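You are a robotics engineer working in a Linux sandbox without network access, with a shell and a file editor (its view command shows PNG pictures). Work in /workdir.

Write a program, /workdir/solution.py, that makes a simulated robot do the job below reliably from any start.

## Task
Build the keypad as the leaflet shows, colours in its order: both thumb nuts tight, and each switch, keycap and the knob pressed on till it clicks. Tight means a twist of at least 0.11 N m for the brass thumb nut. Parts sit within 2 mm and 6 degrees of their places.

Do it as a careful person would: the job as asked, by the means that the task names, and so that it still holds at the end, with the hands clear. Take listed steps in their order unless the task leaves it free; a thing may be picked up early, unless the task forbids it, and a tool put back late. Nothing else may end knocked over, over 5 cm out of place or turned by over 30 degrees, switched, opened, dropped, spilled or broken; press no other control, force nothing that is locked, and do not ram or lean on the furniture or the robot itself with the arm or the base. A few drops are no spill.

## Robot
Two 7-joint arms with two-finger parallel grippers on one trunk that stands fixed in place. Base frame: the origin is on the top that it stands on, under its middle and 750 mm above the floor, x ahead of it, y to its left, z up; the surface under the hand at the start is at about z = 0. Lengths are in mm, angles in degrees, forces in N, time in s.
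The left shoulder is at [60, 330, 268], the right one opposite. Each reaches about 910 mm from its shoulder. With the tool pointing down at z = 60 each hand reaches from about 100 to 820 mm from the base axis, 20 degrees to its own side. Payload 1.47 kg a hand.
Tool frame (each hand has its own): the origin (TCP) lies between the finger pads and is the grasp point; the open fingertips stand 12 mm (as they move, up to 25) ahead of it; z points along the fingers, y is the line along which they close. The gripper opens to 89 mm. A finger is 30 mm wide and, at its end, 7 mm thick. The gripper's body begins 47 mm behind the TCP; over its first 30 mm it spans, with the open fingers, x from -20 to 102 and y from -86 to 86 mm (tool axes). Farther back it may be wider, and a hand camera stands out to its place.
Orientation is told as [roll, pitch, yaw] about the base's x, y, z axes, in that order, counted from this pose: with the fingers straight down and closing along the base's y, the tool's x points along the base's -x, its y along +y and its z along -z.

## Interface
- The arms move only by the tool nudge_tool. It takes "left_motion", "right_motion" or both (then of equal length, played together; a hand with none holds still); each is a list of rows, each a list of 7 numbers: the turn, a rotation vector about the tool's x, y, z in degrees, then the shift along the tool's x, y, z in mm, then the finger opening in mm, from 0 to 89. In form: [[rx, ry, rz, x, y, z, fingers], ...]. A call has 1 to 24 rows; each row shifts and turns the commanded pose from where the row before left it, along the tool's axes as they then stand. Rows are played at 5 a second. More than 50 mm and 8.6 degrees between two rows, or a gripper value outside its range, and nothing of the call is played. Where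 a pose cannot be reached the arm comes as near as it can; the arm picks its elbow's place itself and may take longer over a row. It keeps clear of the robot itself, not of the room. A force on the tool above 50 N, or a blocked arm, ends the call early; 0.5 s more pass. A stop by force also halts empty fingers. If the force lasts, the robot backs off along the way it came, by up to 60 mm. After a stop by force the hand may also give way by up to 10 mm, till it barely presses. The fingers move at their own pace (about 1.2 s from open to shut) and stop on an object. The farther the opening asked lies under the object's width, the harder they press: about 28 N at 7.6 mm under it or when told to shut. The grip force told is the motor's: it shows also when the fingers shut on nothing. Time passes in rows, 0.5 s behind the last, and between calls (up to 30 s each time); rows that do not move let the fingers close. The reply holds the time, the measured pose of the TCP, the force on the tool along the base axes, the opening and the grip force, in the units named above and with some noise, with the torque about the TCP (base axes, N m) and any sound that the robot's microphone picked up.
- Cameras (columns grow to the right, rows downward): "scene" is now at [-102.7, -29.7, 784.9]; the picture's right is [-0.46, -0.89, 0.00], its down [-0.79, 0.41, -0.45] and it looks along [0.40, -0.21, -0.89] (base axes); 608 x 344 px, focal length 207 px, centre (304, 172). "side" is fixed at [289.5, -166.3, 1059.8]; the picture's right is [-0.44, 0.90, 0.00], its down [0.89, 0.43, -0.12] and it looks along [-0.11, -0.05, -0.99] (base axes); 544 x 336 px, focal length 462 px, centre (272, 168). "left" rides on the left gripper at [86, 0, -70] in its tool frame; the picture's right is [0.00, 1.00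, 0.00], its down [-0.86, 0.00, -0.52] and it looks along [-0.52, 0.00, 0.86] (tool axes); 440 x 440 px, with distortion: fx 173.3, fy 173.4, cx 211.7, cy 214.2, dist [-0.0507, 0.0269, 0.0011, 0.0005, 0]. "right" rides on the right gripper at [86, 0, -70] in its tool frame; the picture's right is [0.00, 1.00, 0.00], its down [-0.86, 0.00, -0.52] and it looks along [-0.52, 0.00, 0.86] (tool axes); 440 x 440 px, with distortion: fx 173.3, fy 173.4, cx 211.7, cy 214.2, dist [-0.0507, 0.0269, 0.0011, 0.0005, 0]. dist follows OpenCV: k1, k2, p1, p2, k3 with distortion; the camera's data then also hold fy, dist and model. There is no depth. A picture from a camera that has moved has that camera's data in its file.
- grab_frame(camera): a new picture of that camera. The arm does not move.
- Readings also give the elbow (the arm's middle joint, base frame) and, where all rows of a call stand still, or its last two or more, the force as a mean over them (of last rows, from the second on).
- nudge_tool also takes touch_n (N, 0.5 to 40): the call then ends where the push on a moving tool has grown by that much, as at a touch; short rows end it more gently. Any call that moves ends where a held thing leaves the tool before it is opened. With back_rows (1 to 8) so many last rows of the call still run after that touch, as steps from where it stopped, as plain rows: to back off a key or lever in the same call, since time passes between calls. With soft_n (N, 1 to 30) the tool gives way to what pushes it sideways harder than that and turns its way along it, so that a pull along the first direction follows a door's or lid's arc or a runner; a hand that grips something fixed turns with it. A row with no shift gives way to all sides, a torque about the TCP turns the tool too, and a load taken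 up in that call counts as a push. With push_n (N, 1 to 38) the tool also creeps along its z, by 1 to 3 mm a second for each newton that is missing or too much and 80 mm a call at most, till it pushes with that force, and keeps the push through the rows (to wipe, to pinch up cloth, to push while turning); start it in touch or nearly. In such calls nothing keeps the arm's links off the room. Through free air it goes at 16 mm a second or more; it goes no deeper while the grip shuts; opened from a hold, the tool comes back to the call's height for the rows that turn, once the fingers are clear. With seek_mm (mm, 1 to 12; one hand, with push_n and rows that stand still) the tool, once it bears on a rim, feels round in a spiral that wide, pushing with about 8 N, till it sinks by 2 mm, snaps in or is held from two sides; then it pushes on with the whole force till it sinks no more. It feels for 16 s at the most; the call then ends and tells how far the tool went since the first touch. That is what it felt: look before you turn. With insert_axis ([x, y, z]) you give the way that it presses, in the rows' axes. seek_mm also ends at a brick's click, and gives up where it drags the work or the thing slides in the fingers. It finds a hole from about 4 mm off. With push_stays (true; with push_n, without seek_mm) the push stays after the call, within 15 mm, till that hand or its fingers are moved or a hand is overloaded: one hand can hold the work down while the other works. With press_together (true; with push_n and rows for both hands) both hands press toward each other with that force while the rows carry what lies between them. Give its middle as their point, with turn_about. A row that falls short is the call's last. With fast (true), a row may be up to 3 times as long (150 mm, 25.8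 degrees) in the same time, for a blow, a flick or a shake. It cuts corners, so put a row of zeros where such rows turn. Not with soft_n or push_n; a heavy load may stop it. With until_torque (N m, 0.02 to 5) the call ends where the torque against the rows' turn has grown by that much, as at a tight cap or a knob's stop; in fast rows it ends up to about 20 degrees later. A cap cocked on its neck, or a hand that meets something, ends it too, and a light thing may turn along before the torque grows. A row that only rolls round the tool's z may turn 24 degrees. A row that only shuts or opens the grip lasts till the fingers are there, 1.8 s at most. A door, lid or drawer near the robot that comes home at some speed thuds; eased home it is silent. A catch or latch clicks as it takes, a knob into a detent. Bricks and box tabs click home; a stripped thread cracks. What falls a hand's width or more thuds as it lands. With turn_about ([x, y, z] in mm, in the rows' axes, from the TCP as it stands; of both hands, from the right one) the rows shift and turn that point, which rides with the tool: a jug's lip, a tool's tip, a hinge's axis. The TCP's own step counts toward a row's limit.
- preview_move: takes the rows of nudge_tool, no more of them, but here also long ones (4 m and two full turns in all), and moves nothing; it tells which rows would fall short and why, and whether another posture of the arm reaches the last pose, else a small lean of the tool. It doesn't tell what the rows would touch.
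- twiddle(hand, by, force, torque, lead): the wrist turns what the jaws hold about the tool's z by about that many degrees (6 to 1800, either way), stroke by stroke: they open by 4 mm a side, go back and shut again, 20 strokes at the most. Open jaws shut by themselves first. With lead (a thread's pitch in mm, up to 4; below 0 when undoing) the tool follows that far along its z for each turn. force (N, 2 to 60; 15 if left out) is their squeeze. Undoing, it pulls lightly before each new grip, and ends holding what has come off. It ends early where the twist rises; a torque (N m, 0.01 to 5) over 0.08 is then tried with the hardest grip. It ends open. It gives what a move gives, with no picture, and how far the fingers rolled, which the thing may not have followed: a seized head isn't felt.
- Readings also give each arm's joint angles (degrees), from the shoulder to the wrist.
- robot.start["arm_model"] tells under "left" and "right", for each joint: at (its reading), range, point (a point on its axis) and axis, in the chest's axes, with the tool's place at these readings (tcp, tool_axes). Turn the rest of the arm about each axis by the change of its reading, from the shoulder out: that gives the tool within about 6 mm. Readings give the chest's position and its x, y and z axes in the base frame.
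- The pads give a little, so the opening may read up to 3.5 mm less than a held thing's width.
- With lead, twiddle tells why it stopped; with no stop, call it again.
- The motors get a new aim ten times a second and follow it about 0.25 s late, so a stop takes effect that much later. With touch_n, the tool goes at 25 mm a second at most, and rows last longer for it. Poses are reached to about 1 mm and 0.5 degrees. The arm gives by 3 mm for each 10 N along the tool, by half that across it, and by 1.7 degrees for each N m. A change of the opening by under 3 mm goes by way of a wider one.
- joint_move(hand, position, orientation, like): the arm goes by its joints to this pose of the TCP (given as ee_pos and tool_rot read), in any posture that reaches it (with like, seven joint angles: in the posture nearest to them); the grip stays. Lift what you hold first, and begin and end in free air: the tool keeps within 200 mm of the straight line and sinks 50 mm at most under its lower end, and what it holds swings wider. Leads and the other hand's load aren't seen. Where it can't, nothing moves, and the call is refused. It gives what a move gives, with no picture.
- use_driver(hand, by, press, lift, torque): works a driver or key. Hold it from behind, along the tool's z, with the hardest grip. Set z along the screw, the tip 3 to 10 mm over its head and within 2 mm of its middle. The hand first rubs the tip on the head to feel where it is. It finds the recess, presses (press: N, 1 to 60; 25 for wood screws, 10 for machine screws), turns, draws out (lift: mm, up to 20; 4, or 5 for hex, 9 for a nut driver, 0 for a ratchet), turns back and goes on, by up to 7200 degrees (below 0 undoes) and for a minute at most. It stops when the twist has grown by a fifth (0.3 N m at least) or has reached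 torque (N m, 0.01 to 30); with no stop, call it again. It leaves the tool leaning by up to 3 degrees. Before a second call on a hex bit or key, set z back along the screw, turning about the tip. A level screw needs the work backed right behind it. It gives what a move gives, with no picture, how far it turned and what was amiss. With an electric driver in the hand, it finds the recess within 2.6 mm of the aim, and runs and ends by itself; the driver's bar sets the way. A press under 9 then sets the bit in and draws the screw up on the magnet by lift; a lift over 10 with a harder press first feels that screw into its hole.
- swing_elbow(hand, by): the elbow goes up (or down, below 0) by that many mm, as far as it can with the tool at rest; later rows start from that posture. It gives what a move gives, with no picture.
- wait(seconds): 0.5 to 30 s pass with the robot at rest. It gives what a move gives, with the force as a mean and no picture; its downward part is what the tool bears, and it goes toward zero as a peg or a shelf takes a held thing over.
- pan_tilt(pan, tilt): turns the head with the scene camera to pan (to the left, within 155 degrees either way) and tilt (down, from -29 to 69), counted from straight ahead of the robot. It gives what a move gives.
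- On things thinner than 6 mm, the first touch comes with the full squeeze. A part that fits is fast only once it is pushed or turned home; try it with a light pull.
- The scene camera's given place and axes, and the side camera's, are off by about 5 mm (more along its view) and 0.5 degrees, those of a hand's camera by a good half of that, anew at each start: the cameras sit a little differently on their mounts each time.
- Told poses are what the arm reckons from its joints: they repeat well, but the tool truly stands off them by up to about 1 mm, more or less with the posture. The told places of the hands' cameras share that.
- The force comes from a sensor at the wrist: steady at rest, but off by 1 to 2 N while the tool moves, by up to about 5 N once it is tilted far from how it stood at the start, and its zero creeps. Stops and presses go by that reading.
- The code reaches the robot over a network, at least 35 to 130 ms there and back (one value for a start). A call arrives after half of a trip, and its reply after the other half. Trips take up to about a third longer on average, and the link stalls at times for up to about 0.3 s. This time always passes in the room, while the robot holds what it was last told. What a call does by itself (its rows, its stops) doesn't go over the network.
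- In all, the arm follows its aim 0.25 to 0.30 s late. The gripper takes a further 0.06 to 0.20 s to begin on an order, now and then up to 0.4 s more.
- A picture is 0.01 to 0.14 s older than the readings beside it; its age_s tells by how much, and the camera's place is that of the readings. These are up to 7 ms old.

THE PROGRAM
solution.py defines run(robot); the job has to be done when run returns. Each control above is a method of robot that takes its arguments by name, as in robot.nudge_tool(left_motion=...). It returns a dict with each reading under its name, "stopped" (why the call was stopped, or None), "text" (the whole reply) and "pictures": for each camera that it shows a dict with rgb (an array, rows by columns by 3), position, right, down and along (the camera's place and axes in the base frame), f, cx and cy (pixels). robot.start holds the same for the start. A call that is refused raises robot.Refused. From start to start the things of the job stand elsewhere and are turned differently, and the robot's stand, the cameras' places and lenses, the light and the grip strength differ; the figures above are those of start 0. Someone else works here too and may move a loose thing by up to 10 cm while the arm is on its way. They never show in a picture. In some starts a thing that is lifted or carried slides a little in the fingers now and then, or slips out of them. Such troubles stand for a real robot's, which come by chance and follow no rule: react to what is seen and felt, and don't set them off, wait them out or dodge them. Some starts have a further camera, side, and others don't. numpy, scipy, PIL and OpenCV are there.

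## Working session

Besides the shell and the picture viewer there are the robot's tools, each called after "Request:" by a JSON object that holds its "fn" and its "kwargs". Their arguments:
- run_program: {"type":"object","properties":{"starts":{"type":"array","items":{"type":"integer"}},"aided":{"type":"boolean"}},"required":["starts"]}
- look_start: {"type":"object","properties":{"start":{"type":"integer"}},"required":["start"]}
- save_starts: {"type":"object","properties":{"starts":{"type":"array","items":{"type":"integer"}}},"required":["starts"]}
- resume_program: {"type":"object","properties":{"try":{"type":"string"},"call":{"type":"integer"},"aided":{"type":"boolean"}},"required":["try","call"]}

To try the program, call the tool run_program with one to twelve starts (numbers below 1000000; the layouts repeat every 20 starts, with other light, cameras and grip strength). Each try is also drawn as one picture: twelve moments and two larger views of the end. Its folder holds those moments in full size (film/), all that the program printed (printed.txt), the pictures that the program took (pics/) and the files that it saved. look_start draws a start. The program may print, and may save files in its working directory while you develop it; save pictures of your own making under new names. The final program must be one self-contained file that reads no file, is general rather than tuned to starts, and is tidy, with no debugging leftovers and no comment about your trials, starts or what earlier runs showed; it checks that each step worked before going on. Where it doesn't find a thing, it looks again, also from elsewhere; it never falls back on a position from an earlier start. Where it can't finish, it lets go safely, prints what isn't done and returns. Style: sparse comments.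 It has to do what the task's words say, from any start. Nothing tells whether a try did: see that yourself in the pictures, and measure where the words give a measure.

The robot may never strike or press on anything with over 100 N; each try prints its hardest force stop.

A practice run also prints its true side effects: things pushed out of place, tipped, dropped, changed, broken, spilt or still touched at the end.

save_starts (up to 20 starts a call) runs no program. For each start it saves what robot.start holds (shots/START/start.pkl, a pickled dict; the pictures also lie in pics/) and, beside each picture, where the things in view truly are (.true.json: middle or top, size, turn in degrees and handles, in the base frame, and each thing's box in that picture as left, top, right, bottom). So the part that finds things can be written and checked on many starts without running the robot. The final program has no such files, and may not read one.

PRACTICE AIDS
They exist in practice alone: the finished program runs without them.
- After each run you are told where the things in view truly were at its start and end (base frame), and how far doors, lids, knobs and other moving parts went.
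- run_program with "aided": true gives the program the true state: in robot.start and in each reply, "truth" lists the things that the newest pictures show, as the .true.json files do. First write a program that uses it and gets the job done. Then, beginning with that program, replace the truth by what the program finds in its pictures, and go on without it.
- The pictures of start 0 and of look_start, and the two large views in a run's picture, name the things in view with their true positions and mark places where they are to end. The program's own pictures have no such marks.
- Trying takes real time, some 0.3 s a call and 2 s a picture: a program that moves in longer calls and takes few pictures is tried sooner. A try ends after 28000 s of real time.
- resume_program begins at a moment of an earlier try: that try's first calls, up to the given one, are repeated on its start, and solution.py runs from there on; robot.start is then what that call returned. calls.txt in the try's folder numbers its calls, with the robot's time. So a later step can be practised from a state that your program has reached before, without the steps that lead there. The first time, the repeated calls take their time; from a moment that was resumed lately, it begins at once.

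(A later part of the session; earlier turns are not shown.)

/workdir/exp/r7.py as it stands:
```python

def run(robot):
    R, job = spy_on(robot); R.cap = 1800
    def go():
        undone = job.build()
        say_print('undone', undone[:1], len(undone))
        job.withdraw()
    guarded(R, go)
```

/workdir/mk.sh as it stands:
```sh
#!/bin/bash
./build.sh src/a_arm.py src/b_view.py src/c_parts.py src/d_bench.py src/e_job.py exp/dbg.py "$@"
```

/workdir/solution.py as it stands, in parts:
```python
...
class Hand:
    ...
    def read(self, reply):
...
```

```bash
cd /workdir && cat src/e_job.py src/f_run.py
```

```text
# ---------------------------------------------------------------- gripping

BOARD_TOP, PLATE_TOP, STUD_TOP = 25.6, 30.6, 40.
# Width in the fingers, fingertips above its foot and how much higher at most, its foot when home, the top of what it goes on.
Fit = namedtuple('Fit', 'width rise leeway home entry')
FITS = {'switch': Fit(13.5, 7.5, 1.5, 25.7, PLATE_TOP), 'keycap': Fit(17.6, 4, 4.5, 37, 41),
        'nut': Fit(15.5, 4, 4.5, 35.5, STUD_TOP), 'knob': Fit(20.8, 6, 4.5, 31.6, 45)}
FINGER = np.array([[x * half, y, z] for x in np.linspace(-1, 1, 7)
                   for half, y, z in ((13, 0, 0), (13, 7, 0), (16, 0, -4), (16, 8, -4), (16, 11, -12), (16, 17, -30))])
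# The point lies between the fingertips. A grip that is not direct only serves to set the part down better.
Grip = namedtuple('Grip', 'cost point rot width span opening direct leeway', defaults=[4.5])
TIGHT = .11


def lies_home(body, base, top):
    misses = [body.at(x, 0, 0) - at_height(base.at(x, 0, 0), top) for x in (-STUD, STUD)]
    return body.match > .45 and np.all(np.abs(misses) < [2.5, 2.5, 5])


def unrolled(body, by):
    """A long part's axes, with its roll lessened by up to that angle; the fingers will take up the rest."""
    roll = np.degrees(np.arctan2(body.rot[2, 1], body.rot[2, 2]))
    return body.rot @ turn([-np.clip(roll, -by, by), 0, 0])


def board_grips(board):
    """The thin board is taken by its encoder or, where there is no room for that, by the shaft."""
    grips = [Grip(cost + 4 * by, board.at(ENCODER, 0, 1.2), unrolled(board, by) @ upright(yaw), 12, 12.5, 26, True)
             for (yaw, cost), by in product(((0, 0), (180, 60), (90, 90), (-90, 90)), (5, 10, 15))]
    for yaw, pitch in product((90, -90), (0, 20, -20, 36, -36, 50, -50)):
        rot = board.rot @ upright(yaw) @ turn([0, pitch, 0])
        grips.append(Grip(400 + abs(pitch), board.at(ENCODER, 0, 6.5 + abs(pitch) / 7.5), rot, 6, 12.5, 22, False))
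    return grips + [Grip(380, board.at(ENCODER, 0, 11), unrolled(board, 35) @ upright(yaw), 6, 12.5, 22, False) for yaw in (0, 180)]


def plate_grips(plate):
    """The plate is taken across, with most of it under the camera; else the fingers' corners pinch a web between two holes."""
    grips = [Grip(.5 * abs(x - 10) + 80 * (x < 0) + 60 - opening + 8 * (by - 4), plate.pos + rot @ [-x, 0, 5.3 + .3 * by], rot,
                  WIDTH * np.cos(np.radians(by)), WIDTH, opening, by == 4)
             for by in (4, 16, 28) for rot in (unrolled(plate, by) @ upright(yaw) for yaw in (0, 180)) if by < plate.tilt + 5
             for x, opening in product((0, -20, 20, -40, 40, -55, 55, -70, 70), (60, 52))]
    for web, yaw, pitch in product(HOLES[2:5] + 9.5, (90, -90), (25, -25, 38, -38, 52, -52)):
        rot, (across, deep, _) = plate.rot @ upright(yaw) @ turn([0, pitch, 0]), 7 * spin(abs(pitch))[:, 0]
        point = plate.at(web, 0, 0) + rot @ [np.copysign(16.4 - across, pitch), 0, deep - .4]
        grips.append(Grip(350 + 3 * abs(web), point, rot, 5, 6, 12, False))
    return grips


def laid(held, shelf):
    """Tool pose that brings a long part onto a shelf; a steep lean is left to the part rather than to the tool."""
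    rot = shelf.rot @ held.rot.T
    if tilt_of(-rot[:, 2]) > 21:
        rot = upright(heading(rot[:, 1]) - 90)
    return shelf.pos - rot @ held.pos, rot


def upright_grips(part, detour):
    """Keys are held square and off centre, so that the fingers will stay clear of the key that was set before."""
    shape, fit, grips = part.shape, FITS[part.shape.kind], []
    foot = part.at(0, 0, fit.rise - shape.height / 2)
    for angle, offset, gap in product(range(0, 360, 15), (0, 6, -6, 9, -9), (11, 6)):
        rot = upright(part.yaw + angle)
        span = shape.width * (1 if shape.round else abs(spin(angle)[0]).sum())
        direct = offset == 0 if shape.round else offset != 0 and angle % 90 == 0
        cost = 2 * abs(offset) + 3 * (offset < 0) + 2 * (11 - gap) + (0 if direct else detour + 2 * (span - shape.width))
        grips.append(Grip(cost, foot + offset * rot[:, 0], rot, fit.width, span, span + gap, direct, fit.leeway))
    return grips


def lean_of(axis):
    """Pitch of the tool that would stand this axis, given in the tool's axes, upright."""
    return np.degrees(np.arctan2(axis[0], -axis[2]))


def rough_grips(part):
    """Wide grips from any side, only to get a part to a free place."""
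    width, grips = part.shape.width, []
    for yaw, pitch, offset, gap in product(range(0, 360, 30), (0, 9, -9, 22, -22, 38), (0, 4, -4, 8, -8, 12, -12, 15, -15), (20, 13)):
        rot = upright(yaw) @ turn([0, pitch, 0])
        grips.append(Grip(2 * abs(offset) + abs(pitch) + 20 - gap, part.pos + rot @ [offset, 0, 3], rot, 6, width + 9, width + gap, False, 7))
    return grips


def tipped_grips(part):
    """Grips across the part's axis, to stand it up."""
    axis, width, grips = part.rot[:, 2], part.shape.width, []
    sides = [side for side in part.rot.T[:2] if abs(side[2]) < .6]
    if part.shape.round:
        sides = [spin(yaw)[:, 1] for yaw in ([heading(axis)] if part.tilt < 165 else range(0, 180, 30))]
    for side, sign, pitch, offset, gap in product(sides, (1, -1), (0, -12, 12, -21, 21), (0, -6, 6), (12, 7)):
        down = side * side[2] - UP
        down /= norm(down)
        rot = np.column_stack([np.cross(sign * side, down), sign * side, down]) @ turn([0, pitch, 0])
        lean = lean_of(axis @ rot)
        cost = 2 * abs(lean - np.clip(lean, -20, 60)) + .3 * abs(pitch) + .3 * abs(lean) + 2 * abs(offset) + 2 * (12 - gap)
        grips.append(Grip(cost, part.pos + rot @ [offset, 0, 3], rot, width, width + gap - 4, width + gap, False))
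    return grips


class Job:
    def __init__(self, robot):
        self.robot = robot
        self.hand = Hand(robot, 'right')
        self.bench = Bench(robot, self.hand)
        self.held = self.source = self.board = self.shelf = None
        self.bumps, self.unlatched, self.mishaps = [], [], Counter()
        self.lost = self.overturned = False

    def plan(self, body, grips, goal=lambda grip, held: []):
        """The best grip that is clear of obstacles and lets the arm reach the goal: (grip, body in the tool), posture."""
        options = []
        for grip in grips:
            rot, local = grip.rot, FINGER + [0, grip.opening / 2, 0]
            sweep = grip.point + np.vstack([local * [1, share, 1] for share in (1, -1, .5, -.5, 0)]) @ rot.T
            fingers, lack = sweep[:2 * len(local)], max(0, np.max(self.bench.height_at(sweep) + 1.2 - sweep[:, 2]))
            if lack < grip.leeway:
                pos = grip.point + (lack / rot[2, 2] - tip_ahead(grip.width)) * rot[:, 2]
                held = body.within(Body(pos, rot))
                clutter = self.bench.clutter_at(fingers[fingers[:, 2] < 24 - lack])
                bumps = sum(norm(pos - place) < 8 and abs(rot[:, 1] @ way) > .93 for place, way in self.bumps)
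                cost = grip.cost + 10 * lack + 300 * clutter.max(initial=0) + 8 * clutter.sum() + 200 * bumps
                poses = [(pos, rot), (pos - 45 * rot[:, 2], rot), *goal(grip, held)]
                if bumps < 3:
                    options.append((cost, poses, grip.opening, (grip, held)))
        return self.hand.choose(options)

    def take(self, body, plan, stayed, outline):
        """Go over the grip, make sure that the thing still lies there, and lift it."""
        hand = self.hand
        (grip, held), flipped = plan
        pos, rot = held.tool_for(body.pos, body.rot)
        if not 0 <= hand.opening - grip.opening < 2:
            hand.grip(grip.opening)
        hand.travel(pos - 45 * rot[:, 2], rot, flipped)
        if not stayed(self.bench.snap()):
            raise Trouble('it has moved')
        pos, rot = held.tool_for(body.pos, body.rot)
        hand.line(pos - 20 * rot[:, 2], rot, step=14)
        if not hand.line(pos, rot, step=5, touch_n=4) and norm(hand.pos - pos) > 2:
            self.bumps.append((pos, rot[:, 1]))
            if not hand.stopped:
                hand.refused.append((pos, rot))
            hand.line(hand.aim - 30 * rot[:, 2])
            raise Trouble('the fingers did not get down to it')
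        held.pos += (pos - hand.pos) @ rot * [1, 0, 1]
        hand.grip(0)
        if not grip.width - 2.5 < hand.width < grip.span + 2:
            self.bumps.append((pos, rot[:, 1]))
            hand.grip(grip.opening)
            raise Trouble('the fingers did not get it')
        side = held.rot[:, abs(held.rot[1]).argmax()]
        held.rot = turn(np.degrees(np.cross(side, [0, side[1], 0]))) @ held.rot
        self.held, self.source = held, body
        hand.carry(held.pos + outline @ held.rot.T)
        self.bench.forget(body)
        hand.rise(max(TRAVEL_Z, hand.pos[2] + 50))

    def part_with(self):
        self.held = None
        self.hand.carry(None)

    def release(self, gap=9):
        self.part_with()
        self.hand.grip(self.hand.width + gap)

    def in_hand(self, edges=None, tint=None):
        return Body(self.hand.pos + self.hand.rot @ self.held.pos, self.hand.rot @ self.held.rot, edges, tint)

    def free_pose(self):
        """Tool pose that stands the held small part on a free place, as upright as the arm allows."""
        hand, held, options = self.hand, self.held, []
        lean, fingers = lean_of(held.rot[:, 2]), FINGER + [0, 0, tip_ahead(hand.width)]
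        for (cost, place), yaw, share in product(self.bench.free_places(hand.pos), range(0, 360, 30), (1, .8, 0)):
            rot = upright(yaw) @ turn([0, share * np.clip(lean, -20, 60), 0])
            lowest = min((fingers @ rot[2]).min(), rot[2] @ held.pos - self.source.shape.depth(rot @ held.rot))
            pos = at_height(place - rot @ held.pos, MAT_Z + .5 - lowest)
            body = hand.hull(pos, rot)[0]
            if np.min(body[:, 2] - self.bench.height_at(body)) > 12:
                options.append((cost + 4 * (1 - share) * abs(lean), [(pos, rot), (pos + 55 * UP, rot)], None, (pos, rot)))
        return hand.choose(options)[0]

    def set_down(self):
        """Put a long part on its shelf, a small one on a free place."""
        hand = self.hand
        pos, rot = self.free_pose() if isinstance(self.source, Part) else laid(self.held, self.shelf)
        hand.travel(pos + 55 * UP, rot)
        hand.line(pos + 12 * UP, rot, step=5, touch_n=7)
        hand.line(pos, rot, step=3, touch_n=3)
        self.note_loose()
        self.release()
        hand.line(hand.aim - 25 * rot[:, 2] + 10 * UP, step=12)
        hand.rise()

    def note_loose(self):
        """Remember where to look first for what is leaving the fingers."""
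        if isinstance(self.source, Part):
            self.bench.expect(self.source.shape, self.in_hand().pos)
        else:
            self.bench.high_views = []

    # ------------------------------------------------------------ board and plate

    def plan_long(self, body, grips, goal):
        """How to take a long part: straight to its goal or, if it lies badly, to a shelf in front of the case."""
        case, askew = self.bench.case, self.bench.on_case(body)

        def poses(grip, held):
            pos, rot = goal(held) if grip.direct and not askew else laid(held, shelf)
            return [(pos, rot), (pos + 45 * UP, rot)]

        for x, yaw in product(np.roll((-125, 0, 125, -200), -self.mishaps['shelved']), (0, 180)):
            shelf = Body(at_height(case.at(x, -90, 0), MAT_Z + 2), spin(body.yaw - wrap(body.yaw - case.yaw, 180) + yaw))
            with suppress(Trouble):
                plan = self.plan(body, grips, poses)
                self.shelf = body if plan[0][0].direct and not askew else shelf
                return plan
        raise Trouble('the fingers cannot get at it')

    def lay(self, finder, grips, base, top, thick):
        """Put the board or the plate over the studs, onto the base."""
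        hand, bench = self.hand, self.bench
        body, views = bench.locate_long(finder)
        if lies_home(body, base, top):
            return body
        bench.scan(views, body.pos, 130, body)

        def over_studs(held, z=top, x=0., y=0.):
            return held.tool_for(at_height(base.at(x, y, 0), z), spin(base.yaw))

        plan = (_, held), flipped = self.plan_long(body, grips(body), over_studs)
        if self.shelf is body:
            bench.sight(base, *over_studs(held, 60), flipped)
        self.take(body, plan, lambda view: bench.refit(body, views, view), box_edges(0, 0, LENGTH + 4, WIDTH + 4, -thick, 20)[:, :3])
        if self.shelf is not body:
            self.mishaps['shelved'] += 1
            raise Trouble('it lay badly and is first put in front of the case')
        while hand.room(hand.pos, hand.rot) < 5 and hand.pos[2] < 200:
            hand.rise(hand.pos[2] + 40)
        hand.travel(*over_studs(self.held, 65))
        carried = self.in_hand(body.edges, body.tint)
        fit_edges([carried], [bench.snap()], (5, 3, 2, 1.5), .1 * np.r_[1, 1, 1, 1 - abs(base.rot[:2, 0]), 1])
        if carried.match < .5 or abs(carried.pos[2] - 65) > 3:
            raise Trouble('it has slid in the fingers')
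        self.held, start = carried.within(hand), STUD_TOP + thick + 3
        for x, y in sorted(product(.7 * np.arange(-3, 4), .6 * np.arange(-2, 3)), key=lambda shift: np.hypot(shift[0], 1.3 * shift[1])):
            hand.line(*over_studs(self.held, start + 3, x, y), step=8)
            hand.line(*over_studs(self.held, top, x, y), step=2, touch_n=3)
            if self.in_hand().pos[2] < STUD_TOP - 5.5:
                break
        else:
            raise Trouble('it would not go over the studs')
        self.release(12)
        hand.rise()
        body.pos, body.rot = at_height(base.pos, top), base.rot
        if not lies_home(bench.measure([body])[0], base, top):
            bench.high_views = []
            raise Trouble('it does not lie flat on the case')
        return body

    def mount_board(self):
        self.board = self.lay(find_board, board_grips, self.bench.case, BOARD_TOP, BOARD_THICK)
        self.bench.tops[ENCODER] = 46

    def mount_plate(self):
        plate = self.lay(find_plate, plate_grips, self.board, PLATE_TOP, PLATE_THICK)
        self.bench.keypad = Body(at_height(plate.pos, PLATE_TOP), spin(plate.yaw), PLATE_EDGES)

    # ------------------------------------------------------------ the small parts

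    def pose_over(self, held, x, foot, shape):
        """Tool pose that brings a held part over a place of the row, the fingers' overhang toward the knob."""
        keypad = self.bench.keypad
        rot = keypad.rot @ upright(180 * (held.pos[0] < 3))
        return at_height(keypad.at(x, 0, 0), foot + shape.height / 2) - rot @ held.pos, rot

    def clear_keypad(self, shape):
        """If the part that was lost lies on the keypad or close beside it, move it to a free place."""
        bench, place = self.bench, self.bench.stray()
        if place is not None:
            guess = bench.expect(shape, place)
            close = bench.keypad.covers(place - 9 * bench.keypad.rot[:, 1], 244, 100) and self.mishaps['cleared'] < 4
            if close and place[2] < 20 and not self.mishaps['lost']:
                self.mishaps['lost'] += 1
                part = bench.inspect(guess, .35)[0]
                close = not part or part.shape is not shape
            if close:
                self.mishaps['cleared'] += 1
                part = Part(shape, place, np.eye(3))
                self.take(part, self.plan(part, rough_grips(part)), lambda view: True, shape.points[::8])
                self.set_down()
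        self.lost = False

    def plan_part(self, part, x, detours):
        """How to take a small part: to its place, else to stand it up, else just to get it into the open."""
        self.hand.free_to = part.pos[0] + 6  # beside the leaflet, the table is known to be clear as far as the part lies
        if part.credit > .3 or detours % 2:
            with suppress(Trouble):
                grips = upright_grips(part, 70 + 60 * detours) if part.tilt < 8 else tipped_grips(part)
                return self.plan(part, grips, lambda grip, held: [self.pose_over(held, x, 35, part.shape)] * grip.direct)
        return self.plan(part, rough_grips(part))

    def fetch(self, name, x):
        """Get a part into the fingers; one that lies tipped or hemmed in is first stood on a free place."""
        bench = self.bench
        if self.lost:
            self.clear_keypad(SHAPES[name])
        bench.portray_keypad()
        for detours in range(6):
            part, views = bench.find(name)
            if self.overturned and part.tilt < 8:
                part.rot = part.rot @ turn([180, 0, 0])
            plan = self.plan_part(part, x, detours)
            self.take(part, plan, lambda view: part.credit < .3 or bench.confirm(part, views, view), part.shape.points[::8])
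            self.overturned = False
            bench.portrait.hide(part.pos + 14 * Patch.BALL)
            if plan[0][0].direct:
                return
            self.set_down()
        raise Trouble('it would not stand upright')

    def slide_in(self, views):
        """How far from its place between the fingers the held part shows in these pictures."""
        held = self.held
        patches = [Patch(view, view.pos + view.rot @ held.pos, self.bench.mat, 22) for view in views]

        def cost(shift):
            return sum(Part(self.source.shape, view.pos + view.rot @ (held.pos + [shift, 0, 0]), view.rot @ held.rot).rate([patch]).cost
                       for view, patch in zip(views, patches))

        return min(np.arange(-8, 8.1, .5), key=cost)

    def bring(self, name, x):
        """Fetch a part and hold it over its place, as measured from there."""
        hand, shape = self.hand, SHAPES[name]
        self.fetch(name, x)
        pos, rot = self.pose_over(self.held, x, 62, shape)
        aside, views = pos - 70 * rot[:, 0], []
        front = aside - 60 * self.bench.keypad.rot[:, 1]
        if hand.strain(front, rot, hand.flipped) < 100:
            with suppress(Trouble):
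                hand.travel(front, rot)  # it is carried over the open mat, not behind the keypad
        for place in (aside, pos):
            if place is pos or hand.strain(place, rot, hand.flipped) < np.inf:
                hand.travel(place, rot)
                views.append(self.bench.snap())
        if self.mishaps['slid'] < 3 and abs(self.slide_in(views)) > 2.2:
            self.mishaps['slid'] += 1
            raise Trouble('it has slid in the fingers')
        self.bench.track_keypad(views, x if shape.kind in ('switch', 'nut') else None)
        hand.line(*self.pose_over(self.held, x, FITS[shape.kind].entry + 3, shape), step=7)
        hand.sounds.clear()

    def foot_height(self):
        return self.in_hand().pos[2] - self.source.shape.height / 2

    @property
    def clicked(self):
        return self.hand.sounds.count('snap') > self.hand.sounds.count('pop')

    def insert(self, x, again=False):
        """Lower the held part softly into its place."""
        hand, shape = self.hand, self.source.shape
        home = FITS[shape.kind].home

        def entered():
            return self.clicked or self.foot_height() < home + 3.2

        if shape.kind == 'keycap' and not again:
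            # A keycap that latches while it is gripped can lever its switch out, so it is only set on the stem.
            hand.line(at_height(hand.aim, self.pose_over(self.held, x, home + 1, shape)[0][2]), step=1.5, soft_n=2)
            if entered():
                return
        hand.push({'switch': 6, 'knob': 8}.get(shape.kind, 4 + 2 * again), 12)
        for _ in range(2):
            if not entered() and shape.kind != 'keycap':
                hand.push(9, 8, seek_mm=3)
        done = entered()
        hand.push(1, 3)
        if not done:
            self.mishaps['stuck'] += 1
            self.overturned = shape.round and self.mishaps['stuck'] % 3 == 0
            raise Trouble('it would not go in')

    def press(self, held, x, shape):
        """Press on a part with the shut fingers till it clicks."""
        hand = self.hand
        pos, rot = self.pose_over(held, x, 0, shape)
        if shape.kind == 'keycap' and not hand.flipped:
            # Only with the wrist folded over does the arm press without dragging sideways, which would unlatch the switch.
            hand.rise()
            hand.travel(at_height(pos, TRAVEL_Z), rot, True)
        hand.grip(0)
        for force in (12, 15):
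            if not self.clicked and (force == 12 or not hand.sounds):
                hand.sync()
                hand.line(at_height(pos, FITS[shape.kind].home + shape.height + 4 + tip_ahead(0)), rot, step=8)
                hand.push(4, 5)
                hand.push(force, 6)
                hand.push(1, 4)
                hand.line(hand.aim + 8 * UP)

    def close_on(self, held, x, shape):
        """Grip a part again that sits in its place."""
        hand = self.hand
        hand.grip(shape.width + 9)
        hand.sync()
        hand.line(*self.pose_over(held, x, FITS[shape.kind].home + .5, shape), step=5, touch_n=4)
        hand.grip(0)

    def twist_off(self, held, x, shape):
        """An unlatched switch does not latch again under a latched keycap, so the keycap is freed by a twist."""
        hand, heard = self.hand, len(self.hand.sounds)
        held = Body([np.copysign(10, held.pos[0]), 0, held.pos[2] + .5], held.rot)
        self.close_on(held, x, shape)
        pos, rot, lever = hand.aim, hand.aim_rot, hand.aim_rot @ held.pos
        for angle in (6, 13, -6, -13, 0):
            if angle == 0 or len(hand.sounds) == heard:
                hand.line(pos + lever - spin(angle) @ lever, spin(angle) @ rot)
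        hand.grip(shape.width + 9)
        hand.line(hand.aim + (shape.height + 3) * UP, step=10)

    def snap_on(self, name, x):
        """Set a switch, a keycap or the knob and press it on. If no click comes, lift it a little and begin again."""
        hand, shape = self.hand, SHAPES[name]
        self.bring(name, x)
        held, outline, fit = self.held, hand.load, FITS[shape.kind]
        for tries in range(4):
            try:
                self.insert(x, tries > 0)
            except Slipped:
                if not self.clicked:
                    raise
                hand.sync()
            self.release(max(9, fit.width + 9 - hand.width))
            hand.line(hand.aim + (shape.height + 3) * UP, step=10)
            if not self.clicked:
                self.press(held, x, shape)
            unlatched = shape.kind == 'keycap' and 'pop' in hand.sounds
            if unlatched and not self.clicked:
                self.twist_off(held, x, shape)
                self.press(held, x, shape)
            if self.clicked or unlatched and tries == 3:
                self.unlatched += [f'the click of the {name} or its switch'] * (not self.clicked)
                self.bench.tops[x] = fit.home + shape.height
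                self.bench.loose.remove(name)
                return hand.rise()
            self.close_on(held, x, shape)
            self.held = held
            hand.carry(outline)
            hand.line(*self.pose_over(held, x, fit.home + 5, shape), step=2)
        raise Trouble('it did not click')

    def tighten(self):
        """Turn the seated nut on in small steps; gives the greatest twist that it took, in N m."""
        hand = self.hand
        hand.grip(26)
        hand.roll_to(min(hand.joints[6], 60))
        hand.stay(2)
        idle, twist = hand.twist, 0
        hand.grip(0)
        for _ in range(10):
            hand.roll_to(hand.joints[6] + 8)
            twist = max(twist, round(abs(hand.twist - idle), 3))
            if twist > .15:
                break
        return twist

    def screw_on(self, x):
        """Run a thumb nut down its stud in long strokes of the wrist, then tighten it."""
        hand, shape = self.hand, SHAPES['brass nut']
        self.bring(shape.name, x)
        self.insert(x)
        if self.foot_height() < PLATE_TOP + 2.2:
            self.overturned = True
            raise Trouble('it is upside down')
        held, outline = self.held, hand.load
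        self.part_with()
        lowest, twists = self.pose_over(held, x, PLATE_TOP, shape)[0][2], [0]
        for _ in range(14):
            turned = hand.roll_to(168, until_torque=.08)
            if 'torque' in hand.stopped:
                twists.append(self.tighten())
                if max(twists) > TIGHT + .025 or max(twists) >= TIGHT and len(twists) > 4:
                    break
            hand.grip(26)
            hand.line(at_height(hand.aim, max(lowest, hand.aim[2] - turned / 360)))
            hand.roll_to(-168)
            hand.grip(0)
        if max(twists) < TIGHT and hand.line(hand.aim + 12 * UP, step=2, touch_n=4):
            self.held = held
            hand.carry(outline)
            raise Trouble('it did not take the thread')
        hand.grip(26)
        hand.rise()
        if max(twists) < TIGHT:
            raise Stuck('it does not get tight')
        self.bench.loose.remove(shape.name)

    # ------------------------------------------------------------ the whole job

    def recover(self):
        """Lift the hand and put down what it holds."""
        hand = self.hand
        hand.sync()
        if self.held:
            hand.least_width = 0
            hand.grip(0)
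            if hand.width < 1:
                self.note_loose()
                self.part_with()
                self.lost = isinstance(self.source, Part)
        hand.rise()
        if self.held:
            self.set_down()

    def attempt(self, title, step, *arguments):
        self.mishaps.clear()
        self.hand.refused.clear()
        for _ in range(12):
            try:
                self.recover()
                return step(*arguments)
            except (Trouble, Slipped, self.robot.Refused) as error:
                print(f'{title}: {error}')
        raise Stuck('it went wrong too often')

    def build(self):
        """Take the leaflet's steps in their order; gives those that are not done."""
        steps = [('the circuit board', self.mount_board), ('the plate', self.mount_plate),
                 ('the first thumb nut', self.screw_on, -STUD), ('the second thumb nut', self.screw_on, STUD)]
        keys = [('the switches, the keycaps and the knob',)]
        try:
            Hand(self.robot, 'left').park()
            self.attempt('finding the case', self.bench.explore)
            order = self.attempt('reading the leaflet', self.bench.read_leaflet)
            parts = [(f'{colour} {kind}', x) for kind in ('switch', 'keycap') for colour, x in zip(order, HOLES)]
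            steps, keys = steps + [(f'the {name}', self.snap_on, name, x) for name, x in (*parts, ('black knob', ENCODER))], []
            while steps:
                self.attempt(*steps[0])
                del steps[0]
        except Stuck as error:
            print(f'Giving up: {error}')
        return self.unlatched + [step[0] for step in steps + keys]

    def withdraw(self):
        for _ in range(3):
            with suppress(Trouble, self.robot.Refused):
                self.recover()
                return self.hand.rise(200)
        if self.held:
            self.hand.line(at_height(self.hand.aim, tip_ahead(0) + 3), step=4, touch_n=3)
            self.release()
            self.hand.rise(200)


def run(robot):
    job = Job(robot)
    undone = job.build()
    job.withdraw()
    print('Not done: ' + ', '.join(undone) if undone else 'The keypad is built.')
```

```bash
cd /workdir && cp -r src src_032 && ./mk.sh exp/r7.py && python -c "import ast;ast.parse(open('solution.py').read())" && wc -l solution.py
```

```text
1904 solution.py
```

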